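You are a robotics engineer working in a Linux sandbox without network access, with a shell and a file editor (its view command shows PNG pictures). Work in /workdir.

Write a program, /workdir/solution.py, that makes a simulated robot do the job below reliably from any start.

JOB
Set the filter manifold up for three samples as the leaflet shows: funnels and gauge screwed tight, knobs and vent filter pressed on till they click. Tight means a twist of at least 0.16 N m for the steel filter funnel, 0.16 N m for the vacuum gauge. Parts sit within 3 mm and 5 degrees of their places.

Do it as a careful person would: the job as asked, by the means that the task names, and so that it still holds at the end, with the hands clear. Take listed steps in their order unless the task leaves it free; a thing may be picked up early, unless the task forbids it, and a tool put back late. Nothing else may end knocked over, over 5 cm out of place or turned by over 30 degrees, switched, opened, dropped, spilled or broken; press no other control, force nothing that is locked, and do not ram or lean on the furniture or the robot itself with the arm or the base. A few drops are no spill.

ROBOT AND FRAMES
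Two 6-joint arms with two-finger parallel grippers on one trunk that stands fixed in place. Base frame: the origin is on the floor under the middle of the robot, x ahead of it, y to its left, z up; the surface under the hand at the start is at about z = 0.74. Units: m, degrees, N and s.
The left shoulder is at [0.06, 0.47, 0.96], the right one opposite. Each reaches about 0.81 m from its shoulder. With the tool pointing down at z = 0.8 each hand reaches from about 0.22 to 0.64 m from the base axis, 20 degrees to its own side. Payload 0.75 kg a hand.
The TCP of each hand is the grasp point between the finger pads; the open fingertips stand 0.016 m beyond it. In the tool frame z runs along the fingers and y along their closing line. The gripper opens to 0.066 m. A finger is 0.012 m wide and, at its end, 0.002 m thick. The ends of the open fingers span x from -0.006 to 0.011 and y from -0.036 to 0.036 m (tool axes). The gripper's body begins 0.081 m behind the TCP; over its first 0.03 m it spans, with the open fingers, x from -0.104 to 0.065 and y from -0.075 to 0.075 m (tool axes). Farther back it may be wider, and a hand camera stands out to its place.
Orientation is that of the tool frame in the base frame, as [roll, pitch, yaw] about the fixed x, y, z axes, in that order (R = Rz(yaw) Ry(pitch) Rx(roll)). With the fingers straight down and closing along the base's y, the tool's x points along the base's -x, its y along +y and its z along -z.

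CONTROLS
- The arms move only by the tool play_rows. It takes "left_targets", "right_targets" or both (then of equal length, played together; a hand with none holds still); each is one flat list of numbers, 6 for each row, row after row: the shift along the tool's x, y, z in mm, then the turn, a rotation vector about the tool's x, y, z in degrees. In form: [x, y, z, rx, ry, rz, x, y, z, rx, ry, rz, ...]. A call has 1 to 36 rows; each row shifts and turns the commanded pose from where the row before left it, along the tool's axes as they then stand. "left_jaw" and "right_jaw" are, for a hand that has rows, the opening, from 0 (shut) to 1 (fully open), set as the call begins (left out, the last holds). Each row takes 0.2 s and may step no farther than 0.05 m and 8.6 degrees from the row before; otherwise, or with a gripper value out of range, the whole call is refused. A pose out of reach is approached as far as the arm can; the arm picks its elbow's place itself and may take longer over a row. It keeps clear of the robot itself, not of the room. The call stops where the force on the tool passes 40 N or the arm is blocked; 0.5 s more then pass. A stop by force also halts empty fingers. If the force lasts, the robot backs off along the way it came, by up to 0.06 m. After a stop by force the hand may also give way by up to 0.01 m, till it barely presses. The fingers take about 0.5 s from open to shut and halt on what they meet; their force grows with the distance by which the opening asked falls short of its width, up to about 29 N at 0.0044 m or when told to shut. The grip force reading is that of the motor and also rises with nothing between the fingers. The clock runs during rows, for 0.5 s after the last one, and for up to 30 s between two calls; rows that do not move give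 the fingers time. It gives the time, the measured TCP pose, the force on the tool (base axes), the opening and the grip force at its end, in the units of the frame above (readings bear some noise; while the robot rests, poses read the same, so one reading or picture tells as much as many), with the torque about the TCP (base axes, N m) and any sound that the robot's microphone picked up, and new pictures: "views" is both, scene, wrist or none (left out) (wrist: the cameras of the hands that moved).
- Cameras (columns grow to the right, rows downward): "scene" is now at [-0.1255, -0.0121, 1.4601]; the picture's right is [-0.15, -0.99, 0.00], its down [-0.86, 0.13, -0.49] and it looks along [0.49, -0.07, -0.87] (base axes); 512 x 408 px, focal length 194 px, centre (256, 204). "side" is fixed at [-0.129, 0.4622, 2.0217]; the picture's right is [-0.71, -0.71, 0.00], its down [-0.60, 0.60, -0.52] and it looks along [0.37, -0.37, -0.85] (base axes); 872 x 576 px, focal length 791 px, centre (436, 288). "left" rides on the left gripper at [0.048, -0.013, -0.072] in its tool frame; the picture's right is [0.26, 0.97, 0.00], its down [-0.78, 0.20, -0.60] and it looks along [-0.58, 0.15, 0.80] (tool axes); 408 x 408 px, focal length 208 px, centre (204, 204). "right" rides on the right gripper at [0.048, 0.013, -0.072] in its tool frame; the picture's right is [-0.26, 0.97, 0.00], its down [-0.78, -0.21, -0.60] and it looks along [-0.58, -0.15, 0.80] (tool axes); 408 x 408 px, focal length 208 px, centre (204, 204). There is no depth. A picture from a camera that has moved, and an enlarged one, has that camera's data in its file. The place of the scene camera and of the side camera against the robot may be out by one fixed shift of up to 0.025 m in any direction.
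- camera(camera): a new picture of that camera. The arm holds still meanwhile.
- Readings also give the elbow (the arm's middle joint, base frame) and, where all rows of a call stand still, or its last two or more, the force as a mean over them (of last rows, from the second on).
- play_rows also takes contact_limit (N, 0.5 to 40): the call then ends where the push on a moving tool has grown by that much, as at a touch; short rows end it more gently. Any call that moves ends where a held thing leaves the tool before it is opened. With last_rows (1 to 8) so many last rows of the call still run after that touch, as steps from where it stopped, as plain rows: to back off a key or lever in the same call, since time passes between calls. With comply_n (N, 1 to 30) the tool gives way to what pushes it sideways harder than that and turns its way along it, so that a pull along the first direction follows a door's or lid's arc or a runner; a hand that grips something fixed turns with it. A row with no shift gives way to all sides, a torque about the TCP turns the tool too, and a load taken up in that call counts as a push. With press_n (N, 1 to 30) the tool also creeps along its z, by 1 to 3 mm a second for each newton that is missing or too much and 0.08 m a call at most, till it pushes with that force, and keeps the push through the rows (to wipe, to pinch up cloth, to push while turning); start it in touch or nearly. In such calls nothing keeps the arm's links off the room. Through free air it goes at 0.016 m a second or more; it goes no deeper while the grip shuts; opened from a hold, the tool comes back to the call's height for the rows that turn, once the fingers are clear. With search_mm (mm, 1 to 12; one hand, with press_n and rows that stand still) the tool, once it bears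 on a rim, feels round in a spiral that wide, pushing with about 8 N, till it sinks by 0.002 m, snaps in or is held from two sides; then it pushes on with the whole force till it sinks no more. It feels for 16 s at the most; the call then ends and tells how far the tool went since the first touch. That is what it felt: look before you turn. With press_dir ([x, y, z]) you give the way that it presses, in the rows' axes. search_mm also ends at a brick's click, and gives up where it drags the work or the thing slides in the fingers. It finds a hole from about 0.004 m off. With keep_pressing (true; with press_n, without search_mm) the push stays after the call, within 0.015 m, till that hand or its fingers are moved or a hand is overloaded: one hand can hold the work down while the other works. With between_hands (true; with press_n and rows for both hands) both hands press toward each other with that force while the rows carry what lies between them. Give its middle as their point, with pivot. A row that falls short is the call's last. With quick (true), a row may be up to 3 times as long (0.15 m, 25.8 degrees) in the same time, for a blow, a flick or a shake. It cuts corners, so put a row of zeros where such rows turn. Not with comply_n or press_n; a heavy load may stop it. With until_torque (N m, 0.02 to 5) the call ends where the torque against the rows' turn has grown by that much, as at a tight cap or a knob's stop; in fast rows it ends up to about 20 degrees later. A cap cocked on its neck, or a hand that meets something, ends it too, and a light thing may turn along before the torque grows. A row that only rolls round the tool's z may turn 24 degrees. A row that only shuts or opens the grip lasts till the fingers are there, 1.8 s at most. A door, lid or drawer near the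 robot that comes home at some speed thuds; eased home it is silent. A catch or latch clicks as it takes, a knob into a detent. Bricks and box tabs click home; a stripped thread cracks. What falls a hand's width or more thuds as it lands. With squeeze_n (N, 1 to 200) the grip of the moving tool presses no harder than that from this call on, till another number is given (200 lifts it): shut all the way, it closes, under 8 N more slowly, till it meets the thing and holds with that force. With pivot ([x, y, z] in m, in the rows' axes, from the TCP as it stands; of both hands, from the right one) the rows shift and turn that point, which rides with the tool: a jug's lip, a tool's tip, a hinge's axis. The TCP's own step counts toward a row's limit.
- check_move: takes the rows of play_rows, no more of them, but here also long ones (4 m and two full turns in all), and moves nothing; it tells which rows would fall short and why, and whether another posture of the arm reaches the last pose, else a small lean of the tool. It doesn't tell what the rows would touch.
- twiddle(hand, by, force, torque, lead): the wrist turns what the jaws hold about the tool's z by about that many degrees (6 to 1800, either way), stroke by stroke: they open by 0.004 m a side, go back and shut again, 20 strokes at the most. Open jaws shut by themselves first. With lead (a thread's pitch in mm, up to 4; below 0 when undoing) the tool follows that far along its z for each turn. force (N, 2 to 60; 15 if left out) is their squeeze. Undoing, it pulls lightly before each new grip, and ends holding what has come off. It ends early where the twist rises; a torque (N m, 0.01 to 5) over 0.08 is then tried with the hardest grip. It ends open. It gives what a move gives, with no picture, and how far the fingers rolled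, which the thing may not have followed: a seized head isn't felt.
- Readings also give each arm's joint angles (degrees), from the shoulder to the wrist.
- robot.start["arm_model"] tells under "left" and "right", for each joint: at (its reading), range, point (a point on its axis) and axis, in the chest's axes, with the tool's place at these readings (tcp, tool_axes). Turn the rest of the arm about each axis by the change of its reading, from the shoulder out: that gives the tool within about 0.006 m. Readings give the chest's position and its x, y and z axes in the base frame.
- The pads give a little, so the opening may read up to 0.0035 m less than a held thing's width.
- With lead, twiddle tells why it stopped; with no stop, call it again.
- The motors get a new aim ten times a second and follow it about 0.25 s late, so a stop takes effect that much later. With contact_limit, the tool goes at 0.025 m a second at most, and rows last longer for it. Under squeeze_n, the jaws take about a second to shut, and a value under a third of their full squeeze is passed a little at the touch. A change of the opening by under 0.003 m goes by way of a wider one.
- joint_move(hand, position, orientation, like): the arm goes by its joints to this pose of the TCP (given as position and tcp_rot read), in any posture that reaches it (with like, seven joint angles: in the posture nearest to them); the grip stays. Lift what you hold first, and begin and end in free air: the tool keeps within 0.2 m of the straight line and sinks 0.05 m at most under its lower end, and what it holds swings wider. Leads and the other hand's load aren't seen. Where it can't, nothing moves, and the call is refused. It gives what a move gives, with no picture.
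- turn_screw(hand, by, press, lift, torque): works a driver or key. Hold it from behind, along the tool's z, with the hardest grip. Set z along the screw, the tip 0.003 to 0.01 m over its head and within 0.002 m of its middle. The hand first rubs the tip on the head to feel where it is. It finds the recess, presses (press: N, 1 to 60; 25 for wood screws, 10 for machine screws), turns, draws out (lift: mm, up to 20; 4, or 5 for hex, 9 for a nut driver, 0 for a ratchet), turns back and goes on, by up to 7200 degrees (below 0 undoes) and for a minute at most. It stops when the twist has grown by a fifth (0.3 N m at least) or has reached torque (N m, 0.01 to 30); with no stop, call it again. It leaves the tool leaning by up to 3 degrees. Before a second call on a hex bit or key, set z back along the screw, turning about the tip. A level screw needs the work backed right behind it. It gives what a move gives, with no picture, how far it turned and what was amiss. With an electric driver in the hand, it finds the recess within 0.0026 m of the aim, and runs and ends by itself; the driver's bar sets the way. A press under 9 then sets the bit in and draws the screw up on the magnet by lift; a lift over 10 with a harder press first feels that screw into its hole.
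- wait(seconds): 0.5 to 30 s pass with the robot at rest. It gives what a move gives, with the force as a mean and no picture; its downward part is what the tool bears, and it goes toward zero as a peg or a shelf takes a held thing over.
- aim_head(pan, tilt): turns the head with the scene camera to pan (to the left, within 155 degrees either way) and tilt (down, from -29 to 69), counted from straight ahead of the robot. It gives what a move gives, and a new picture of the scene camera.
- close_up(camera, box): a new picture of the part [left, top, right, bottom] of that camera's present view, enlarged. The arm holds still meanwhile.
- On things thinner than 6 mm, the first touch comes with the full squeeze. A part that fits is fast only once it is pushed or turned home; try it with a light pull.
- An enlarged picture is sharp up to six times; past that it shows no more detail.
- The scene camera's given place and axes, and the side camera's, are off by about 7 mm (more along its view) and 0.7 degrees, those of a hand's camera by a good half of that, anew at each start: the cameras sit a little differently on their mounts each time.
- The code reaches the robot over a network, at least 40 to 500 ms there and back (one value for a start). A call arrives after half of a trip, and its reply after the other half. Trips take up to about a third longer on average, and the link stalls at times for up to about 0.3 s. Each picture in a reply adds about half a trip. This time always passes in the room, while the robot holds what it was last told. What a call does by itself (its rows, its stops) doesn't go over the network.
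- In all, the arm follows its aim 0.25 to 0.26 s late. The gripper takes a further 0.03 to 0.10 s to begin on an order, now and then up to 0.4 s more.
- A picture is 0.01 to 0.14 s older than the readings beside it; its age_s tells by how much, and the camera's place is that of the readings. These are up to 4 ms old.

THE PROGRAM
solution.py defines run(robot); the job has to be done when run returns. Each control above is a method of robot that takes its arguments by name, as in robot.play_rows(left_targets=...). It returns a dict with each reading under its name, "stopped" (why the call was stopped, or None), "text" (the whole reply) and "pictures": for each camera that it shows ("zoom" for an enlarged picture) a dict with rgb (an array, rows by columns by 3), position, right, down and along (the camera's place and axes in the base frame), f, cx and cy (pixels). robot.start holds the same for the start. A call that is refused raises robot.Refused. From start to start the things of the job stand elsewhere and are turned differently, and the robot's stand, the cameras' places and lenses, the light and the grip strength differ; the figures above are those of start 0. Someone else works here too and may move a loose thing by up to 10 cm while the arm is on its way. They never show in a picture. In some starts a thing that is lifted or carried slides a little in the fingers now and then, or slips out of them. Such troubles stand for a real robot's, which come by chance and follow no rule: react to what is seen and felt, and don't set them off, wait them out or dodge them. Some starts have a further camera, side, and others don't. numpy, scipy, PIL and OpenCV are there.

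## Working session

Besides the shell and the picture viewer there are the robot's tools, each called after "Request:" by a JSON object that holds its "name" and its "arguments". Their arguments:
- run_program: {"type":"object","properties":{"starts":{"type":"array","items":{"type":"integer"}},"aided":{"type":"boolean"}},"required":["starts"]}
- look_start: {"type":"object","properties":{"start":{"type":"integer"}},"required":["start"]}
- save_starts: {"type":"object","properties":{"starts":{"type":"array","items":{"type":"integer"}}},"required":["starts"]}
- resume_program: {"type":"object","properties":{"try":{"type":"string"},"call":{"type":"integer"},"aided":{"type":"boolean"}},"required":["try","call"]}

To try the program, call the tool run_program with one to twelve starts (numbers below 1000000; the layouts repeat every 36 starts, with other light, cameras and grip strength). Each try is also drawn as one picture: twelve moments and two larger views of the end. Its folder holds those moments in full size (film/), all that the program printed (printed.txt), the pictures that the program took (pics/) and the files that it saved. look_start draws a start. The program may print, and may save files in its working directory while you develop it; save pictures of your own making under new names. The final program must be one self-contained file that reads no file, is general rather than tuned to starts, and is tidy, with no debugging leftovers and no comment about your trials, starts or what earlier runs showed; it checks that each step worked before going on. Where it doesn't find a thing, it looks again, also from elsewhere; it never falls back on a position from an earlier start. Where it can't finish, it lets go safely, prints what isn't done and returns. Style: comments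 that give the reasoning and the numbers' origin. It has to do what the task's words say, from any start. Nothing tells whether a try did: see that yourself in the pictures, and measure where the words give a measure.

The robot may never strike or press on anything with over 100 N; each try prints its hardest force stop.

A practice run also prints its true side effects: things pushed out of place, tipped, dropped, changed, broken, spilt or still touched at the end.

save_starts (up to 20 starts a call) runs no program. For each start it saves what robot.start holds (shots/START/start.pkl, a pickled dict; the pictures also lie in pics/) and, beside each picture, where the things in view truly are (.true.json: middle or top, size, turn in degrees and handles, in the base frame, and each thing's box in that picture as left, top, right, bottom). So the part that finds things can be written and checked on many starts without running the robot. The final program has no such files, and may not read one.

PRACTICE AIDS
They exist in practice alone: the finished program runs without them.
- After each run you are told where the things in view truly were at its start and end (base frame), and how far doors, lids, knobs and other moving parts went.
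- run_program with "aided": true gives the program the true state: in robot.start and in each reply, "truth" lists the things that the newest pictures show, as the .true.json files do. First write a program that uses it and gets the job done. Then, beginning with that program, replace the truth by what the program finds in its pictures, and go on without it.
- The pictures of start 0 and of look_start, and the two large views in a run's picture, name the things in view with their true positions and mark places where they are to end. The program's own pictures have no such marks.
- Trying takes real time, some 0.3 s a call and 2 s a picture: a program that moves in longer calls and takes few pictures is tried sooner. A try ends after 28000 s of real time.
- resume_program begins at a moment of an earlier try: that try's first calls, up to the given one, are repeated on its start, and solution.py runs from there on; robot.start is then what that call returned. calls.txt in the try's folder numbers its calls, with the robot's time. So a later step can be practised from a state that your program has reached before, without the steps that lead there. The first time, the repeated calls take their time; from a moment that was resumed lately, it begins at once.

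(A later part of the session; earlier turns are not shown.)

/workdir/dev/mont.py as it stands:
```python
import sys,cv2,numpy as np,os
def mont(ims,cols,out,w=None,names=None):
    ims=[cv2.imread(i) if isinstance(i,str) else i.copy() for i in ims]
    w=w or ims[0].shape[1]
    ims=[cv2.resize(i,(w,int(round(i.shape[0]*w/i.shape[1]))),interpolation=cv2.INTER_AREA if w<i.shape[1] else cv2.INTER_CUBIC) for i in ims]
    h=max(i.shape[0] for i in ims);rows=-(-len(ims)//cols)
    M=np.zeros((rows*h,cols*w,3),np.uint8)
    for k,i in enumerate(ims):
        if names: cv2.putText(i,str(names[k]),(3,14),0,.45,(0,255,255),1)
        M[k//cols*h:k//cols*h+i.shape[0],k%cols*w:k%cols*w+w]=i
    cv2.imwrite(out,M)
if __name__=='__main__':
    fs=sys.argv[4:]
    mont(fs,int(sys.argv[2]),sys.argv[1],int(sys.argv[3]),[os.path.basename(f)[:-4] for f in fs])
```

```bash
cd /workdir && cat src/65_plan.py
```

```text
# --------------------------------------------------------------------------
# Choosing grips and ways that touch nothing
# --------------------------------------------------------------------------

# The plate that the arms stand on ends so far ahead of a shoulder, beyond it and below it.
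PLATE = (0.12, 0.13, 0.127)
FINGERTIPS = np.array([(-1, 0, 16), (9, 0, 16)]) * MM
# A tool that is tilted against the part's axis reaches farther. Below zero, the
# camera is on its upper side. Only a fallen part can be gripped from the side.
TILTS = (0, 12, 22, 30, 37, 48, 60, -22, -33)
SIDE_TILTS = (75, 90, 110, 135, -70, -90, -110)


def hand_points(opening):
    """Points on the hand's outside, in the tool frame, as side views of it show it."""
    points = []
    for z in np.linspace(16, -54, 8):
        back = (16 - z) / 70
        for x in np.linspace(-1 - 26 * back, 9 + 22 * back, 2 + int(3 * back)):
            points += [(x, side * (opening / MM / 2 + y), z) for side in (1, -1) for y in (6 * back, 2 + 27 * back)]
    rail, camera = ((-27, 27), (-76, 76), (-95, -58)), ((40, 68), (-25, 25), (-90, -62))
    bracket, wrist = ((-105, -45), (-30, 30), (-125, -81)), ((-38, 38), (-38, 38), (-225, -125))
    for box in (rail, camera, bracket, wrist):
        grid = np.array(list(product(*[np.linspace(a, b, 2 + (b - a) // 25) for a, b in box])))
        points += [p for p in grid if any(value in ends for value, ends in zip(p, box))]
    return np.array(points) * MM


def plate_gap(arm, cloud):
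    return ((cloud - arm.shoulder - arm.errors[:3]) * (1, arm.sign, 1) - np.array(PLATE) * (1, 1, -1)).max(1).min()


def clearance(arm, q, points, posts):
    """The least gap between the things around and the forearm or these points of the tool."""
    tool = arm.true_pose(q)
    elbow = arm.shoulder + arm.errors[:3] + turn(Z, q[0]) @ turn(Y, q[1]) @ UPPER_ARM
    forearm = np.linspace(apply(tool, -Z * HAND), elbow, 12) - Z * 0.035
    cloud = np.vstack([apply(tool, points), forearm])
    # Only the fingers may come near the table.
    gaps = [cloud[:len(points)][points[:, 2] < -0.05, 2].min() - TABLE, plate_gap(arm, cloud), 0.05]
    low, high = cloud.min(0) - 0.08, cloud.max(0) + 0.08
    posts = posts[np.all((posts[:, :2] > low[:2]) & (posts[:, :2] < high[:2]), axis=1) & (posts[:, 3] > low[2] + 0.03)]
    if len(posts):
        gaps.append(np.maximum(cdist(cloud[:, :2], posts[:, :2]) - posts[:, 2], cloud[:, 2:] - posts[:, 3]).min())
    return min(gaps)


def grip_pose(kind, tilt):
    """A part in the tool frame, gripped with the tool tilted about its closing line."""
    # Flat parts lie in the middle of the fingertips, screwed ones on the wrist's axis.
    point = np.array([0.5, 0, 2] if kind.fixing == "screwed" else [4, 0, 13]) * MM
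    R = turn(Y, -tilt) @ DOWN
    height = kind.band if tilt in SIDE_TILTS else kind.tip - ((FINGERTIPS - point) @ R[2]).min()
    return inv(pose(Z * height - R @ point, R))


def depth(kind, tool, held):
    """How far the fingertips reach down past the top of the part between them."""
    return bulk(kind, tool @ held)[:, 2].max() - apply(tool, FINGERTIPS)[:, 2].min()


def open_for(kind):
    return min(0.066, kind.width + 0.016)


def tool_for(place, yaw, held):
    """The tool's pose when the part that it holds is at a place, turned by yaw about its axis."""
    return place @ pose(rotation=turn(Z, yaw)) @ inv(held)


Grip = namedtuple("Grip", "cost arm tilt yaw")


def cheapest(options):
    return min(options, key=lambda option: option[0], default=None)


def grips(arms, kind, place, posts, rise, tilts=TILTS + SIDE_TILTS):
    """All ways in which a hand can come down from so high on a part at this place."""
    points = hand_points(open_for(kind))
    posts = posts[norm(posts[:, :2] - place[:2, 3], axis=1) > 5 * MM]
    found = []
    for arm, tilt in product(arms, tilts):
        held = grip_pose(kind, tilt)
        for yaw in range(-180, 180, 15):
            tool = tool_for(place, yaw, held)
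            slant = 180 - lean(tool)
            # Coming straight down, the fingers pass a part only if they close about level.
            if slant > 63 or abs(tool[2, 1]) > 0.18:
                continue
            if in_range(q := arm.joints(tool)) and in_range(high := arm.joints(raised(tool, rise))):
                gap = min(clearance(arm, q, points, posts), plate_gap(arm, apply(raised(tool, rise), points)) + 5 * MM)
                if gap > 3 * MM:
                    # A nearly straight elbow leaves no reach for corrections.
                    stretch = max(0, 40 - min(q[2], high[2])) / 7
                    cost = 0.04 / min(gap, 0.025) + stretch + (q[5] / 150) ** 4 + (slant / 22) ** 2
                    found.append(Grip(cost, arm, tilt, yaw))
    return found


def transfers(takes, puts):
    """(cost, take, put) for each arm and tilt that can do both."""
    found = []
    for way in {g[1:3] for g in takes} & {g[1:3] for g in puts}:
        take, put = [cheapest(g for g in some if g[1:3] == way) for some in (takes, puts)]
        found.append((take.cost + put.cost, take, put))
    return found


def stroke(found, grip):
    """The lowest and the highest yaw to which the hand can turn from this grip."""
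    yaws = {g.yaw % 360 for g in found if g[1:3] == grip[1:3]}
    return [next((yaw for yaw in range(grip.yaw, grip.yaw + 23 * step, step) if (yaw + step) % 360 not in yaws), grip.yaw)
            for step in (-15, 15)]


def lifted(arm, q, height):
    """The joints on the way up to a height: straight, but drawn in as far as the
    reach demands and leaning away from the edge of the plate."""
    tool, path = arm.true_pose(q), []
    inward = unit((arm.shoulder - tool[:3, 3]) * (1, 1, 0))
    count = 1 + int(max(0, height - tool[2, 3]) / 0.01)
    for z in np.linspace(tool[2, 3], max(height, tool[2, 3]), count + 1)[1:]:
        if z > TABLE + 0.05 and plate_gap(arm, tool[None, :3, 3]) < 0.045:
            tool[0, 3] += z - tool[2, 3]
        tool[2, 3] = z
        while arm.joints(tool)[2] < min(q[2], 32) - 0.5:
            tool[:3, 3] += inward * 0.5 * MM
        # Of the roll's two readings beyond a half turn, the one that goes on from here.
        path.append(np.clip(q + (arm.joints(tool) - q + 180) % 360 - 180, *JOINT_RANGE))
    return path


def route(arm, goal, opening, posts):
    """Up, across and down to the goal joints, no higher than it takes to clear all by 25 mm."""
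    points = hand_points(max(opening, arm.opening))
    if arm.load:
        points = np.vstack([points, bulk(arm.load.kind, arm.held)])
    # A wall beside either end can't be got away from by rising.
    walls = posts[posts[:, 3] > TABLE + 0.25]
    wanted = min(0.025, *[max(clearance(arm, q, points, walls) - 2 * MM, 8 * MM) for q in (arm.q, goal)])
    best = (-np.inf, None)
    for height in max(arm.tool[2, 3] + 0.025, arm.true_pose(goal)[2, 3]) + np.arange(0, 0.2, 0.015):
        up, down = lifted(arm, arm.q, height), lifted(arm, goal, height)
        across = down[-1] - up[-1]
        shares = np.linspace(0, 1, 5 + int(abs(across)[:3].max() / 2.5 + abs(across[5]) / 12))[:, None]
        # With the arm drawn in on the way, it passes in front of what is too tall to cross.
        for drawn_in in (0, 15, 30):
            bow = np.sin(np.pi * shares) * drawn_in * (0, -1, 1.5, 0, -0.5, 0)
            middle = np.clip(up[-1] + shares * across + bow, *JOINT_RANGE)
            # A hand that swings through the upright dips toward the table.
            dip = min(apply(arm.true_pose(q), points)[:, 2].min() for q in middle) - TABLE + 8 * MM
            gap = min(dip, *[clearance(arm, q, points, posts) for q in middle])
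            if gap > best[0] + MM or gap >= wanted:
                best = (gap, [*up, *middle[1:-1], *down[::-1], goal])
            if gap >= wanted:
                return best[1]
    return best[1]
```

```bash
cd /workdir && cat src/70_job.py src/90_run.py
```

```text
# --------------------------------------------------------------------------
# Handling the parts
# --------------------------------------------------------------------------

class Job:
    def __init__(self, robot):
        self.robot = robot
        self.bench = Bench(robot)
        self.left, self.right = self.arms = Arm(robot, "left"), Arm(robot, "right")
        self.tried, self.failed = [], []  # the grips of this attempt at a seat, and of earlier ones

    def assemble(self):
        self.prepare()
        for seat in SEATS:
            self.failed = []
            for attempt in range(7):
                self.tried = []
                try:
                    if attempt:
                        self.survey(seat, attempt)
                    self.install(seat)
                    break
                except (Trouble, self.robot.Refused) as trouble:
                    print(f"Setback: {trouble}.")
                    self.failed += self.tried
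                    self.clear_hands()
            else:
                raise Trouble(f"the {seat.kind.name} could not be fitted")

    def prepare(self):
        for arm in self.arms:
            arm.set_aim(self.parked(arm))
        self.bench.locate()
        self.calibrate(self.left, (-0.1, 0.27, 0.2), -75)
        self.calibrate(self.right, (-0.08, -0.08, 0.18), 45)
        self.sweep()

    def clear_hands(self):
        """Puts down what the hands still hold, and parks them."""
        for arm, _ in product(self.arms, range(2)):
            try:
                if arm.load:
                    self.put_aside(arm)
                self.park(arm)
            except (Trouble, self.robot.Refused) as trouble:
                print(f"Setback: {trouble}.")

    @staticmethod
    def parked(arm):
        """Drawn in and turned aside, out of the scene camera's view of the table."""
        return np.array([8 if arm.side == "left" else -45, -18, 121, 0, 77, 0])

    def park(self, arm):
        if norm(arm.q - self.parked(arm)) > 5:
            self.travel(arm, self.parked(arm))

    def travel(self, arm, goal, opening=None):
        other = self.left if arm is self.right else self.right
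        if other.q[0] * other.sign < -12 and goal[0] * arm.sign < -12:
            self.park(other)
        arm.follow(route(arm, goal, opening or 0, self.bench.posts()), opening=opening)

    def calibrate(self, arm, place, yaw):
        first = View(self.robot.start["pictures"][arm.side])
        for shift, more in ((0, 0), (0.04, 25), (-0.02, -25)):
            lookout = pose(place + (X - Z) * shift, turn(Z, yaw + more) @ DOWN)
            self.travel(arm, arm.joints(self.bench.manifold @ lookout), 0.066)
            view = arm.view()
            with suppress(Trouble):
                arm.find_camera([first, view])
                return self.sight_manifold(arm, view, 200)
        raise Trouble(f"the {arm.side} camera does not show the fingers and the manifold")

    def survey(self, seat, attempt=1):
        bench = self.bench
        views = bench.close_ups()
        bench.follow_manifold(views)
        expected, bench.unchecked = bool(bench.unchecked), None
        bench.looks, bench.found = [], []
        bench.scan(views, bench.camera)
        if seat.kind in bench.take_stock():
            _, arm, tilt, yaw = cheapest(self.puts(seat))
            above = raised(bench.place(seat), seat.entry + seat.kind.height - seat.kind.tip + 0.02)
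            self.travel(arm, arm.joints(tool_for(above, yaw, grip_pose(seat.kind, tilt))), open_for(seat.kind))
            self.sight_seat(arm, seat, expected)
        self.sweep((-0.09, 0, 0.09)[attempt % 3])
        bench.find_fallen()

    def sweep(self, aside=0):
        """Looks with the hands for what the scene camera doesn't show, first under the plate's edge."""
        for x, y in ((0.26, -0.68), (0.26, -0.38), (0.26, -0.1), (0.26, 0.2), (0.46, 0.15), (0.46, -0.25), (0.46, -0.65)):
            if not self.bench.take_stock():
                return
            arm = self.left if y > 0 else self.right
            self.travel(arm, arm.joints(pose((x, y + aside, TABLE + 0.21) + arm.errors[:3], DOWN)), 0.066)
            self.bench.scan([arm.view()], arm.camera, [(fingers(arm.opening), arm.tool)])
        self.bench.take_stock()

    def sight_manifold(self, arm, view, tries=30, shaken=False):
        bench = self.bench
        for doubt in (sliding(3, 1) if shaken else sliding(0.3, 0.05), sliding(12, 4)):
            f = arm.sight(view, bench.assembly(), bench.manifold, doubt, bench.loose_things(), tries)
            if f.share > 0.42:
                bench.manifold = levelled(arm.learn(f, bench.manifold, doubt), TABLE)
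                return
            tries = 200
        raise Trouble(f"the {arm.side} camera does not show the manifold")

    def sight_part(self, arm, part, tries=30, least=0.45):
        view, doubt = arm.view(), lying(part.kind, part.pose, 5) if part.fallen else sliding(5)
        others = self.bench.fixed_things() + self.bench.loose_things(but=part)
        f = arm.sight(view, [(part.kind.shape, HERE)], part.pose, doubt, others, tries)
        if f.share < least:
            raise Trouble(f"the {part.kind.name} is not where it was")
        part.pose = arm.learn(f, part.pose, doubt)

    def sight_load(self, arm, view):
        """Finds how the load sits in the fingers; if it has slid, by a wider search."""
        kind = arm.load.kind
        pads = pose(apply(inv(arm.held), Z * 0.01))

        def look(held, mm, degrees, tries):
            cov = spread(np.array(mm), np.array(degrees), pads)
            return fit(view, [(kind.shape, HERE)], inv(arm.mount) @ held, cov, arm.screens([])[:1], tries)

        f = look(arm.held, (1.5, 0.4, 1.5), (1, 3, 0.3), 12)
        if f.share < 0.55 or f.surprise > 2:
            f = max(f, look(arm.held @ pose(-6 * MM * Z), (3, 0.4, 7), (1, 6, 0.3), 90), key=lambda f: f.share)
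        if f.share < 0.4 and arm.load.fallen:
            swung = [arm.held @ pads @ pose(rotation=turn(Y, angle)) @ inv(pads) for angle in range(-60, 61, 10)]
            f = max((look(held, (4, 0.4, 4), (1, 4, 0.3), 40) for held in swung), key=lambda f: f.share)
        if f.share < 0.4 or arm.opening < kind.width / 2:
            raise Trouble(f"the {kind.name} has slipped")
        arm.held = arm.mount @ f.T

    def pick(self, part, grip):
        arm, kind = grip.arm, part.kind
        self.tried.append(grip)
        held = grip_pose(kind, grip.tilt)

        def grasp(height):
            return raised(tool_for(part.pose, grip.yaw, held), height)

        clear = depth(kind, grasp(0), held)
        self.travel(arm, arm.joints(grasp(clear + 0.02)), open_for(kind))
        self.sight_part(arm, part)
        arm.follow(arm.line(grasp(clear + 0.008)) + arm.line(grasp(0.004), grasp(clear + 0.008)))
        self.sight_part(arm, part, 6, 0.37)
        arm.steer(grasp(0), (1.5, 1))
        arm.held = inv(arm.tool) @ tool_for(part.pose, grip.yaw, HERE)
        arm.held[1, 3] = 0
        arm.jaws(0)
        if not arm.grips(kind):
            arm.jaws(open_for(kind))
            raise Trouble(f"the fingers missed the {kind.name}")
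        arm.load, arm.grip = part, grip
        self.bench.loose.remove(part)

    def best_view(self, arm, seat, puts):
        """Of the grips at a seat, the one from which the camera sees the manifold best.
        The tube's flanks don't count, as they say nothing about places along it."""
        bench, view = self.bench, arm.last_view
        found = []
        for grip in puts:
            if grip[1:3] == arm.grip[1:3]:
                T = inv(tool_for(raised(seat.pose, seat.entry), grip.yaw, arm.held) @ arm.mount)
                points, ways = outline(view, bench.assembly(), T, arm.screens([]), 8)
                worth = np.sum((0.15 / apply(T, points[abs(ways[:, 1]) < 0.999])[:, 2]) ** 2)
                found.append(grip._replace(cost=grip.cost + 25 / np.sqrt(worth + 1)))
        return cheapest(found)

    def lower(self, arm, seat, yaw):
        """Lines the load up over its seat by sight and lets it down."""
        def goal(height):
            return tool_for(raised(self.bench.place(seat), height), yaw, arm.held)

        def look():
            view = arm.view()
            self.sight_load(arm, view)
            self.sight_manifold(arm, view)

        self.travel(arm, arm.joints(goal(seat.entry + 0.022)))
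        for _ in range(3):
            look()
            arm.move(goal(seat.entry + 0.005))
            look()
            arm.steer(goal(seat.entry + 0.0015), (0.9, 2))
            if seat.entry - seat.thread > 0.015:
                arm.steer(goal(seat.thread + 0.005), (1, 2.5), free=False)
            if seat.kind.fixing == "laid":
                arm.steer(goal(0), (0.8, 1.2), free=False)
            else:
                arm.move(goal(seat.thread - 0.002), free=False)
            if self.offset(arm, seat)[2] > seat.thread + 0.0015:
                arm.press(5, 6)
            if self.offset(arm, seat)[2] < seat.thread + 0.002:
                return
            arm.move(goal(seat.entry + 0.012), free=False)
        raise Trouble(f"the {seat.kind.name} does not go onto its seat")

    def press_home(self, arm, seat):
        """The microphone can miss the click; then a light pull tells whether the part is fast."""
        for newtons in (9, 13, 16):
            arm.press(newtons, 5)
            if arm.click == "snap":
                return
            home = arm.tool
            arm.move(raised(home, 0.004), free=False)
            if arm.tool[2, 3] < home[2, 3] + 0.0015:
                arm.relax()
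                arm.heard = ""
                return
            arm.move(home, free=False)
        raise Trouble(f"the {seat.kind.name} does not click home")

    def screw_home(self, arm, seat, grip, begun):
        """Turns about the thread's own axis, so that a tilted hand can do it too."""
        kind, axis = seat.kind, self.bench.place(seat)
        last, first = stroke(grips([arm], kind, axis, self.bench.posts(), seat.thread + 0.005, [grip.tilt]), grip)
        yaw, whole = grip.yaw, 360 * kind.turns
        to_go = whole * np.clip(self.offset(arm, seat)[2] / seat.thread, 0, 1) if begun else whole

        def at(angle, to_go, lower=0):
            return tool_for(raised(axis, seat.thread * max(to_go, 0) / whole - lower), angle, arm.held)

        def turn_by(degrees, **options):
            steps = np.linspace(0, degrees, 2 + int(degrees / 7.1))[1:]
            aims, _ = arm.leads([arm.joints(at(yaw - step, to_go - step, 2 * MM)) for step in steps])
            arm.rows(aims[1:], **options)
            return -np.degrees(to_step(inv(at(yaw, 0) @ arm.held) @ arm.tool @ arm.held)[5])

        arm.jaws(0, 18)
        firm = 0
        for _ in range(300):
            if yaw - last < 7:
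                arm.jaws(open_for(kind))
                arm.held = grip_pose(kind, grip.tilt)
                arm.follow([arm.joints(at(angle, to_go)) for angle in np.linspace(yaw, first, 60)])
                yaw = first
                arm.jaws(0, 18)
            if to_go < -720 or not arm.grips(kind):
                break
            if begun or firm or to_go < 40 or arm.reply["stopped"]:
                turned = turn_by(7)
            else:
                turned = turn_by(min(yaw - last, to_go - 28, 160), until_torque=0.25)
            yaw, to_go = yaw - turned, to_go - turned
            walked = norm(self.offset(arm, seat)[:2]) > 4 * MM
            firm = firm + 1 if arm.twist > 0.25 or firm and (walked or to_go < 40) else 0
            if firm >= 2 and (walked or arm.twist > 0.45) or firm >= 5 and arm.twist > 0.25:
                arm.relax()
                return
        raise Trouble(f"the {kind.name} does not get tight")

    def sight_seat(self, arm, seat, expected):
        """Looks whether a part is on this seat, and how; it becomes the unchecked one."""
        bench, kind, view = self.bench, seat.kind, arm.view()
        part = Part(kind, bench.place(seat))
        bench.loose.append(part)
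        self.sight_manifold(arm, view, shaken=kind.fixing == "screwed")

        def look(height, cov, tries):
            guess = inv(arm.camera) @ raised(bench.place(seat), height)
            return fit(view, [(kind.shape, HERE)], guess, cov, arm.screens([]), tries)

        f, perched = look(0, spread(1.5, 2), 6), look(4 * MM, spread(3, 5), 60)
        if perched.share > f.share + 0.1:
            f = perched
        if f.share > 0.35 if expected else f.share > 0.45 and (paint_share(view, kind, f.T, arm.screens([])) or 0) > 0.3:
            part.pose, bench.unchecked = arm.camera @ f.T, part
        else:
            bench.loose.remove(part)

    def inspect(self, arm, seat):
        bench, kind = self.bench, seat.kind
        if not bench.unchecked:
            raise Trouble(f"the {kind.name} is not seen on its seat")
        off, middle = inv(bench.place(seat)) @ bench.unchecked.pose, Z * kind.height / 2
        if norm(apply(off, middle) - middle) > 3 * MM or lean(off) > 5:
            raise Trouble(f"the {kind.name} does not sit right")
        if kind.fixing == "pressed" and arm.click == "pop":
            raise Trouble(f"the {kind.name} has popped loose")
        bench.loose.remove(bench.unchecked)
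        bench.filled.append(seat)
        bench.unchecked = None

    def install(self, seat):
        kind, begun = seat.kind, False
        if self.bench.unchecked:
            grip = cheapest(self.puts(seat))
            self.pick(self.bench.unchecked, grip)
            self.bench.unchecked = None
            begun = kind.fixing != "laid" and self.offset(grip.arm, seat)[2] < seat.thread + 0.003
        else:
            grip = self.fetch(seat)
            self.tried.append(grip)
        arm = grip.arm
        arm.heard = ""
        if not begun:
            self.lower(arm, seat, grip.yaw)
        try:
            if kind.fixing == "pressed":
                self.press_home(arm, seat)
            if kind.fixing == "screwed":
                self.screw_home(arm, seat, grip, begun)
        finally:
            self.let_go(arm)
            self.sight_seat(arm, seat, True)
        self.inspect(arm, seat)

    def offset(self, arm, seat):
        return (inv(self.bench.place(seat)) @ arm.tool @ arm.held)[:3, 3]

    def takes(self, part):
        return self.varied(self.grips_at(part, part.pose))

    def varied(self, options):
        """Makes grips like those that failed dearer, so that the next attempt has another view."""
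        def likeness(grip):
            return sum(old.arm is grip.arm and abs((old.yaw - grip.yaw + 180) % 360 - 180) < 40 for old in self.failed)

        return [grip._replace(cost=grip.cost + 0.7 * likeness(grip)) for grip in options]

    def puts(self, seat):
        bench, kind = self.bench, seat.kind
        puts = grips(self.arms, kind, bench.place(seat), bench.posts(but=bench.unchecked), seat.entry + 0.02)
        if not puts:
            raise Trouble(f"no hand can reach the seat of the {kind.name}")
        puts = [g._replace(cost=g.cost + (g.tilt / 20) ** 2) for g in self.varied(puts)]
        if kind.fixing == "screwed":
            puts = [g._replace(cost=g.cost + (g.tilt / 15) ** 2 + 60 / (g.yaw - last + 15) + 300 / (first - last + 1))
                    for g in puts for last, first in [stroke(puts, g)]]
        return puts

    def spots(self, part, take, put):
        """Free spots of the table, first those with room that suit the hands of both grips."""
        bench, posts = self.bench, self.bench.posts(but=part)
        grid = np.array(list(product(np.arange(-0.19, 0.16, 0.01), np.arange(-0.45, 0.45, 0.01), [0])))
        spots = apply(bench.manifold, grid)
        room = (cdist(spots[:, :2], posts[:, :2]) - posts[:, 2]).min(1) - part.kind.radius
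        reach = [norm(spots[:, :2] - grip.arm.shoulder[:2], axis=1) for grip in (take, put)]
        worth = np.minimum(room, 0.1 if part.fallen else 0.05) - 0.4 * np.maximum(-0.15 - grid[:, 0], 0)
        worth -= np.maximum(reach[1] - 0.54, 0) + 0.1 * abs(reach[0] - 0.5)
        worth -= np.maximum(reach[0] - 0.56 - HAND * np.sin(np.radians(abs(take.tilt))), 0) / 2
        by_plate = spots[:, 0] < self.right.shoulder[0] + self.right.errors[0] + PLATE[0] + 0.065
        worth[by_plate | (room < 0.015)] = -np.inf
        while np.isfinite(worth.max()):
            spot = spots[worth.argmax()]
            worth[norm(spots - spot, axis=1) < 0.06] = -np.inf
            yield spot

    def grips_at(self, part, T):
        return grips(self.arms, part.kind, T, self.bench.posts(but=part), 0.04)

    def via(self, part, takes, T, puts):
        """The way to get from one of the takes to one of the puts by putting the
        part down at T in between, as (cost, take, put, T); or None."""
        there = self.grips_at(part, T)
        first, second = cheapest(transfers(takes, there)), cheapest(transfers(there, puts))
        return first and second and (first[0] + second[0], *first[1:], T)

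    def relay(self, part, takes, puts):
        """The best of three such ways over free spots of the table."""
        ways = (self.via(part, takes, pose(spot), puts) for spot in self.spots(part, cheapest(takes), cheapest(puts)))
        return cheapest(islice(filter(None, ways), 3))

    def stand_up(self, part, takes):
        """The next move that rights a fallen part. The wrist can swing it upright
        only from some headings; from the others, it is laid round first."""
        ways = []
        for spot in islice(self.spots(part, cheapest(takes), cheapest(takes)), 6):
            upright = self.grips_at(part, pose(spot))
            ways += [(*way, pose(spot)) for way in transfers(takes, upright)]
            ways += [self.via(part, takes, part.kind.resting(spot, 90, heading), upright) for heading in range(0, 360, 30)]
        return cheapest(filter(None, ways))

    def plan(self, kind, puts):
        """Which part to take, and how: (cost, take, put, spot, part). With a
        spot, it is to be put down there for the other hand or a better grip."""
        found = []
        for part in self.bench.loose:
            if part.kind is kind and (takes := self.takes(part)):
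                if part.fallen:
                    way = self.stand_up(part, takes)
                else:
                    found += [(*way, None, part) for way in transfers(takes, puts)]
                    direct = found and cheapest(found)[0] <= cheapest(takes).cost + cheapest(puts).cost + 3.2
                    way = None if direct else self.relay(part, takes, puts)
                if way:
                    found.append((*way, part))
        if not found:
            raise Trouble(f"no {kind.name} is in sight and in reach")
        return cheapest(found)

    def put_down(self, arm, spot, yaw):
        part = arm.load
        self.travel(arm, arm.joints(tool_for(raised(spot, 0.022), yaw, arm.held)))
        self.sight_load(arm, arm.view())
        arm.move(tool_for(raised(spot, -0.002), yaw, arm.held), free=False)
        self.let_go(arm)
        part.pose = spot
        self.bench.loose.append(part)

    def put_aside(self, arm):
        """Lets a load down on a free spot by touch, since it may have slid by any amount."""
        try:
            arm.relax()
            if arm.opening > arm.load.kind.width / 2:
                way = self.relay(arm.load, [arm.grip], [arm.grip])
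                put, spot = way[2:] if way else (arm.grip, arm.load.pose)
                self.travel(arm, arm.joints(tool_for(raised(spot, 0.022), put.yaw, arm.held)))
                arm.press(3, 10)
        finally:
            self.let_go(arm)

    def let_go(self, arm):
        kind = arm.load.kind
        arm.jaws(open_for(kind))
        arm.load = None
        arm.follow(lifted(arm, arm.q, arm.tool[2, 3] + depth(kind, arm.tool, arm.held) + 0.015), free=False)

    def fetch(self, seat):
        puts = self.puts(seat)
        for _ in range(5):
            _, take, put, spot, part = self.plan(seat.kind, puts)
            self.pick(part, take)
            if spot is None:
                return self.best_view(take.arm, seat, self.puts(seat))
            self.put_down(take.arm, spot, put.yaw)
        raise Trouble(f"the {seat.kind.name} does not get within reach")


def run(robot):
    job = Job(robot)
    try:
        job.assemble()
    except Exception as trouble:  # whatever it is, the hands must still let go safely
        print(f"Giving up: {trouble}.")
    job.clear_hands()
    missing = Counter(seat.kind.name for seat in SEATS[len(job.bench.filled):])
    if missing:
        print("Not fitted:", ", ".join(f"{count} x {name}" for name, count in missing.items()))
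    else:
        print("The manifold is set up for three samples.")
```

```bash
cd /workdir && cat dev/harness.py dev/e8.py dev/t35.py dev/t34.py; cat s.sh p.sh
```

```text
import pickle,traceback,time as _time,sys
np.set_printoptions(precision=1,suppress=True,linewidth=200)
U=np.array([1e3,1e3,1e3,57.3,57.3,57.3]);I=np.eye(4)
LOG=[];DATA=[]
class Spy:
    def __init__(s,robot): s._r=robot;s.start=robot.start;s.Refused=robot.Refused;s.n=0;s.t=0;s.truth=None
    def __getattr__(s,name):
        if name.startswith('_'): raise AttributeError(name)
        def call(**kw):
            r=getattr(s._r,name)(**kw);s.n+=1;s.t=r.get('t',s.t);s.truth=r.get('truth')
            LOG.append((name,kw,{k:v for k,v in r.items() if k!='pictures'}))
            odd=[l for l in r['text'].split('\n') if not l.startswith(('t:','left_','right_','chest','head','right joints','left joints','stops so far','force stops so far'))]
            if name not in('camera','close_up','aim_head') and (odd or r['stopped']): print('   #%d t=%.0f %s:'%(s.n,s.t,name),r['stopped'] and 'STOP','|'.join(odd)[:400])
            return r
        return call
_run=run
def run(robot):
    global SPY
    SPY=Spy(robot);t0=_time.time()
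    try: experiment(SPY)
    except BaseException: print('CRASH');traceback.print_exc(file=sys.stdout)
    print('real',round(_time.time()-t0),'cpu',round(_time.process_time()),'robot',SPY.t,'calls',SPY.n)
    pickle.dump((LOG,DATA),open('log.pkl','wb'))
    print('\n'*3000)
def short(k): return 'vent' if k is VENT else k.name.split()[-1]
_fit=fit
def fit(view,things,guess,cov,screens=(),tries=0):
    f=_fit(view,things,guess,cov,screens,tries)
    who=sys._getframe(1).f_code.co_name
    if who in('standing','fallen','follow_manifold','find_manifold','<listcomp>'): return f
    if who=='sight': who=sys._getframe(2).f_code.co_name
    if who=='look' and sys._getframe(2).f_code.co_name=='sight_seat': who='inspect' if tries<10 else 'perched'
    name=next((short(k) for k in KINDS if k.shape is things[0][0]),'')
    d=to_step(inv(guess)@f.T)*U
    print('   #%d fit %s %s sh %.2f n %d sur %.1f'%(SPY.n,who,name,f.share,f.count,f.surprise),d.round(1))
    DATA.append(('fit',SPY.n,who,name,guess,cov,tuple(f)))
    if not hasattr(view,'im'): view.im=cv2.resize(view.rgb[:,:,::-1],None,fx=2,fy=2,interpolation=cv2.INTER_CUBIC);view.k=0;view.n=SPY.n
    p,w=outline(view,things,f.T,screens)
    if len(p):
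        at,n=view.trace(f.T,p,w)
        for a,k in zip(at,view.edge_offsets(at,n,2)): cv2.circle(view.im,tuple(np.rint(((a+.5)*2-.5)*16).astype(int)),16,(0,255,0) if abs(k)<.8 else (255,0,255),-1,cv2.LINE_8,4)
    view.k+=1;cv2.putText(view.im,'%s %s %.2f'%(who,name,f.share),(150,30*view.k),0,.9,(0,255,255),2)
    cv2.imwrite('f%04d.jpg'%view.n,view.im)
    return f
def say(job,arm,tag,seat=None):
    r=arm.reply;s=arm.side
    print('#%d t=%.0f %s'%(SPY.n,SPY.t,tag),'off %s lean %.1f'%(job.offset(arm,seat)*1e3,lean(arm.tool@arm.held)) if seat else arm.tool[:3,3]*1e3,'w %.1f g %.0f'%(arm.opening*1e3,r[s+'_grasp_force']),'F',r[s+'_wrist_force'],'tw %.2f'%arm.twist)
def true_near(p,n=1):
    for t in sorted(SPY.truth or [],key=lambda t:norm(t['centre']-p))[:n]: print('   TRUE',t['name'],t['centre'],'tilt',t['tilt'],'yaw',t['yaw'],t['foot_top_z'])
def after(cls,name,fn):
    old=getattr(cls,name)
    def new(*a,**k):
        r=old(*a,**k);fn(r,*a,**k);return r
    setattr(cls,name,new)
def save(job,name):
    b=job.bench;S=SEATS
    pickle.dump(dict(arms=[{k:v for k,v in a.__dict__.items() if k not in('robot','reply','load','grip','last_view')}|dict(load=a.load and KINDS.index(a.load.kind)) for a in job.arms],
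      bench={k:v for k,v in b.__dict__.items() if k not in('robot','loose','filled','overview','unchecked','looks','found')},ov={k:getattr(b.overview,k) for k in('f','centre','size','told')},
      loose=[(KINDS.index(p.kind),p.pose) for p in b.loose],filled=[next(i for i,s in enumerate(S) if s.kind is f.kind and np.allclose(s.pose[:2],f.pose[:2])) for f in b.filled]),open(name+'.pkl','wb'))
def restore(robot,blob):
    import base64,zlib
    d=pickle.loads(zlib.decompress(base64.b64decode(blob)));job=Job(robot);S=SEATS
    for a,s in zip(job.arms,d['arms']):
        a.__dict__.update(s);a.load=None if s['load'] is None else Part(KINDS[s['load']],I)
    b=job.bench;b.__dict__.update(d['bench']);b.overview=View.__new__(View);b.overview.__dict__.update(d['ov'])
    b.loose=[Part(KINDS[k],T) for k,T in d['loose']];b.filled=[S[i] for i in d['filled']]
    return job
after(Job,'plan',lambda r,job,kind,puts:print('#%d t=%.0f PLAN %s cost %.1f %s%d yaw %d->%d'%(SPY.n,SPY.t,short(kind),r[0],r[1].arm.side[0].upper(),r[1].tilt,r[1].yaw,r[2].yaw),r[4].pose[:2,3]*1e3,'' if r[3] is None else 'via %s'%(r[3][:2,3]*1e3),'\n   FALLEN %.0f -> %.0f'%(lean(r[4].pose),lean(r[3])) if r[4].fallen else ''))
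after(Job,'lower',lambda r,job,arm,seat,yaw:say(job,arm,'LOWERED '+short(seat.kind),seat))
after(Job,'press_home',lambda r,job,arm,seat:say(job,arm,'PRESSED '+arm.heard,seat))
after(Job,'best_view',lambda r,*a:print('   PLAN view yaw %d cost %.1f'%(r.yaw,r.cost)))
after(Bench,'take_stock',lambda r,*a:r and print('#%d missing'%SPY.n,[short(k) for k in r.elements()]))
after(Job,'screw_home',lambda r,job,arm,seat,grip,begun:say(job,arm,'SCREWED',seat))

def before(cls,name,fn):
    old=getattr(cls,name)
    def new(*a,**k):
        fn(*a,**k);return old(*a,**k)
    setattr(cls,name,new)
def _clear(job):
    e=sys.exc_info()[1]
    if e: print('#%d t=%.0f CLEAR'%(SPY.n,SPY.t),[(a.side[0],(a.tool[:3,3]*1e3).round().tolist(),round(a.opening*1e3,1)) for a in job.arms if a.load])
before(Job,'clear_hands',_clear)
def _tilted(*a):
    SPY.camera(camera='scene')
    for t in SPY.truth or []:
        if t['tilt']>4: print('   TILTED',t['name'],t['centre'],t['tilt'])
before(Job,'survey',_tilted)
before(Job,'install',lambda job,seat:save(job,'s%04d'%SPY.n))
_asm=Job.assemble
def _assemble(job):
    try: _asm(job)
    except Trouble: raise
    except Exception: print('CRASH');traceback.print_exc(file=sys.stdout);raise
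Job.assemble=_assemble
_paint=paint_share
def paint_share(view,kind,T,screens):
    r=_paint(view,kind,T,screens)
    if sys._getframe(1).f_code.co_name=='sight_seat': print('   fit paint',short(kind),r);DATA.append(('paint',SPY.n,short(kind),r))
    return r
def experiment(robot):
    _run(robot);_tilted()
from replay import *
np.set_printoptions(precision=1)
ims=[];W=[]
for d in sorted(glob.glob('../runs/0[12][0578]_*'))[int(sys.argv[1])::2]:
    if '010_' in d: continue
    R=Fake(d)
    for side in('left','right'):
        a=Arm(R,side);n=next(n for n,f in R.P.items() if side in f)
        V=[View(R.start['pictures'][side]),View(pic(R.P[n]))]
        F=[fit(v,[(fingers(.066),HERE)],inv(a.mount),spread(3.5,.3,a.mount),tries=t) for v in V for t in (80,300)]
        p=np.array([inv(f.T)[:3,3]*1e3 for f in F]);w=np.ptp(p,axis=0).max();W.append(w)
        if w>1.2: print(d[8:],side,[('%.2f/%.1f'%(f.share,f.surprise),(q-a.mount[:3,3]*1e3).round(1).tolist()) for f,q in zip(F,p)])
        if d.endswith('020_start42') and side=='right':
            mont([draw(V[i//2],[([(fingers(.066),HERE)],F[i].T,[])]) for i in (0,1,3)],3,'/tmp/a.png',440)
print(np.sort(W))
from t32 import *
for f in sorted(glob.glob('looks/*.pkl'))[int(sys.argv[1])::2]:
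    b=load(f);m=b.take_stock();n=len(b.found);t=time.time();b.find_fallen();out=[]
    for s in sorted(b.found[n:],key=lambda s:-s.score):
        if all(norm(s.pose[:3,3]-o.pose[:3,3])>.015 for o in out): out.append(s)
    print(f[6:-4],[short(k) for k in m.elements()],'%.0fs'%(time.time()-t),[show(b,s) for s in out[:1]+[o for o in out if norm(o.pose[:3,3]-out[0].pose[:3,3])>.11][:1]],flush=True)
#!/bin/bash
# summary of a batch
for d in /workdir/runs/$1_*; do echo "=== $(basename $d)"; grep -v '^$' $d/printed.txt | tr -s ' ' | sed 's/\[ /[/g' | grep -Ev "fit |PLAN|LOWERED|PRESSED|SCREWED|TIGHT\? True|heard: snap$|${3:-zzzz}" | cut -c1-${2:-230} | head -${4:-25}; done
#!/bin/bash
d=$(ls -d /workdir/runs/${1:-*}* | head -1); grep -v '^$' $d/printed.txt | tr -s ' ' | sed 's/\[ /[/g' | cut -c1-${2:-330}
```

View /workdir/start0/pics/000_side.png

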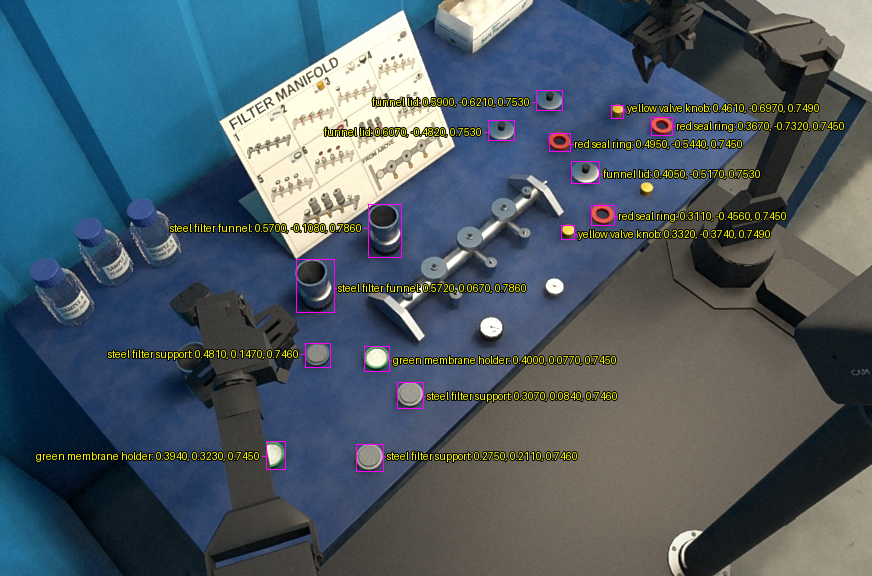

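```bash
cd /workdir && cat dev/replay.py dev/t32.py dev/sub.py dev/lib.py; ls dev dev/looks v | head -150
```

```text
from lib import *
class Done(BaseException): pass
class Fake:
    class Refused(Exception): pass
    def __init__(s,d):
        s.LOG,_=pickle.load(open(d+'/log.pkl','rb'));s.P=pics(d,s.LOG);s.n=0
        f='/workdir/shots/%s/start.pkl'%d.split('start')[-1]
        s.start=pickle.load(open(f,'rb')) if os.path.exists(f) else dict(s.LOG[0][2])
        s.start['pictures']={k:pic(d+'/pics/000_%s.png'%k) for k in('left','right','scene')}
    def __getattr__(s,name):
        def call(**kw):
            while s.n<len(s.LOG) and s.LOG[s.n][0]=='camera' and s.LOG[s.n][1]['camera']=='scene': s.n+=1
            if s.n>=len(s.LOG) or s.LOG[s.n][0]!=name: raise Done(s.n)
            r=dict(s.LOG[s.n][2]);s.n+=1
            if s.n in s.P: r['pictures']={s.P[s.n].split('_')[-1][:-4]:pic(s.P[s.n])}
            return r
        return call
def short(k): return 'vent' if k is VENT else k.name.split()[-1]
def dump(b,name):
    pickle.dump(dict(M=b.manifold,cam=b.camera,walls=b.walls,filled=len(b.filled),looks=[(dict(rgb=v.rgb,f=v.f,cx=v.centre[0]+.5,cy=v.centre[1]+.5,right=X,down=Y,along=Z,position=Z),c,k[-1][1] if len(k)>len(b.filled)+1 else None) for v,c,k in b.looks]),open('/workdir/dev/looks/'+name+'.pkl','wb'))
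if __name__=='__main__':
    os.makedirs('/workdir/dev/looks',exist_ok=True)
    exec(open(sys.argv[1]).read())
    def _tilted(): pass
    old=Bench.find_fallen
    def new(b):
        if len(b.looks)>6: dump(b,'%s_%d'%(os.path.basename(d),SPY.n))
        old(b)
    Bench.find_fallen=new
    for d in sys.argv[2:]:
        SPY=Fake(d)
        try: experiment(SPY)
        except Done as e: print('diverged',e)
from replay import *
def load(f):
    D=pickle.load(open(f,'rb'));b=Bench(None);b.manifold,b.camera,b.walls,b.filled=D['M'],D['cam'],D['walls'],SEATS[:D['filled']]
    for p,c,T in D['looks']: b.scan([View(p)],c,[] if T is None else [(fingers(.066),T)])
    return b
def idx(b,s): return next(i for i,l in enumerate(b.looks) if l[0] is s.view)
def show(b,s): return '%s %.2f (%d,%d) v%d'%(short(s.kind),s.score,*apply(s.pose,s.kind.middle)[:2]*1e3,idx(b,s))+(' t%d h%d'%(lean(s.pose),np.degrees(np.arctan2(s.pose[1,2],s.pose[0,2]))) if lean(s.pose)>1 else '')
def crop(s,size=300):
    T=inv(s.camera)@s.pose;im=draw(s.view,[([(s.kind.shape,HERE)],T,[])]);return cv2.getRectSubPix(im,(size,size),tuple(2*s.view.project(apply(T,s.kind.middle))))
if __name__=='__main__':
    ims=[]
    for f in sorted(glob.glob('looks/*.pkl')):
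        b=load(f);all_=b.found;best=b.best()
        b.found=[s for s in all_ if idx(b,s)<6];scene=b.best()
        new=[s for s in best if not any(s.kind is t.kind and norm(s.pose[:3,3]-t.pose[:3,3])<.012 for t in scene)]
        lost=[s for s in scene if not any(s.kind is t.kind and norm(s.pose[:3,3]-t.pose[:3,3])<.012 for t in best)]
        print(f[6:-4],'NEW',[show(b,s) for s in new],'LOST',[show(b,s) for s in lost]);ims+=[crop(s,200) for s in new]
    mont(ims[:18],6,'/tmp/a.png',200)
def sub(f,*pairs):
    f='/workdir/'+f;s=open(f).read()
    for a,b in pairs:
        if isinstance(a,tuple):
            i=s.index(a[0]);j=s.index(a[1],i) if a[1] else len(s);s=s[:i]+b+s[j:];continue
        assert a in s,(f,a)
        s=s.replace(a,b)
    open(f,'w').write(s)
import os
os.environ['OMP_NUM_THREADS']=os.environ['OPENBLAS_NUM_THREADS']='1'
import glob,pickle,sys,os,time,json
for _f in sorted(glob.glob(os.environ.get('SRC','/workdir/src')+'/[0-8]*.py')): exec(compile(open(_f).read(),_f,'exec'))
sys.path.insert(0,'/workdir/dev')
from mont import mont
np.set_printoptions(precision=4,suppress=True,linewidth=200)
def draw(view,items,sc=2,im=None):
    """items: (things,T,screens)"""
    if im is None: im=cv2.resize(view.rgb[:,:,::-1],None,fx=sc,fy=sc,interpolation=cv2.INTER_CUBIC)
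    for things,T,screens in items:
        p,w=outline(view,things,T,screens)
        if not len(p): continue
        at,n=view.trace(T,p,w);m=view.edge_offsets(at,n,2)
        for a,k in zip(at,m):
            cv2.circle(im,tuple(np.rint(((a+.5)*sc-.5)*16).astype(int)),10,(0,255,0) if abs(k)<.8 else (255,0,255),-1,cv2.LINE_8,4)
    return im
I=np.eye(4)

def tcp(r,side): return pose(r[side+'_position'],Rotation.from_euler('xyz',r[side+'_tcp_rot'],degrees=True).as_matrix())
U=np.array([1e3,1e3,1e3,57.3,57.3,57.3])
def pics(d,LOG):
    fs=[f for f in sorted(glob.glob(d+'/pics/*.png'),key=lambda f:int(os.path.basename(f).split('_')[0])) if not os.path.basename(f).startswith('000')]
    ns=[i+1 for i,(n,kw,r) in enumerate(LOG) if n in('camera','close_up','aim_head')]
    if len(fs)!=len(ns): print('pics',len(fs),len(ns))
    return dict(zip(ns,fs))
def pic(f):
    j=json.load(open(f[:-4]+'.json'));j['rgb']=cv2.imread(f)[:,:,::-1].copy();return j
dev:
ba.py
base0.py
base1.py
cam.pkl
e1.py
e10.py
e2.py
e3.py
e4.py
e5.py
e6.py
e7.py
e8.py
e9.py
fing.pkl
harness.py
kin.pkl
lg.py
lib.py
looks
man.pkl
mont.py
parts.pkl
replay.py
st.py
sub.py
surv.pkl
t1.py
t10.py
t11.py
t12.py
t13.py
t14.py
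t15.py
t16.py
t17.py
t18.py
t19.py
t2.py
t20.py
t21.py
t22.py
t23.py
t24.py
t25.py
t26.py
t27.py
t28.py
t29.py
t3.py
t30.py
t31.py
t32.py
t33.py
t34.py
t35.py
t4.py
t5.py
t6.py
t7.py
t8.py
t9.py

dev/looks:
017_start45_496.pkl
017_start53_401.pkl
017_start53_533.pkl
018_start10_113.pkl
018_start10_64.pkl
018_start1_113.pkl
018_start2_138.pkl
018_start2_62.pkl
018_start3_90.pkl
018_start5_134.pkl
018_start5_68.pkl
018_start6_61.pkl
020_start47_443.pkl
020_start75_407.pkl
020_start75_548.pkl
020_start86_450.pkl

v:
a.png
b.png
```

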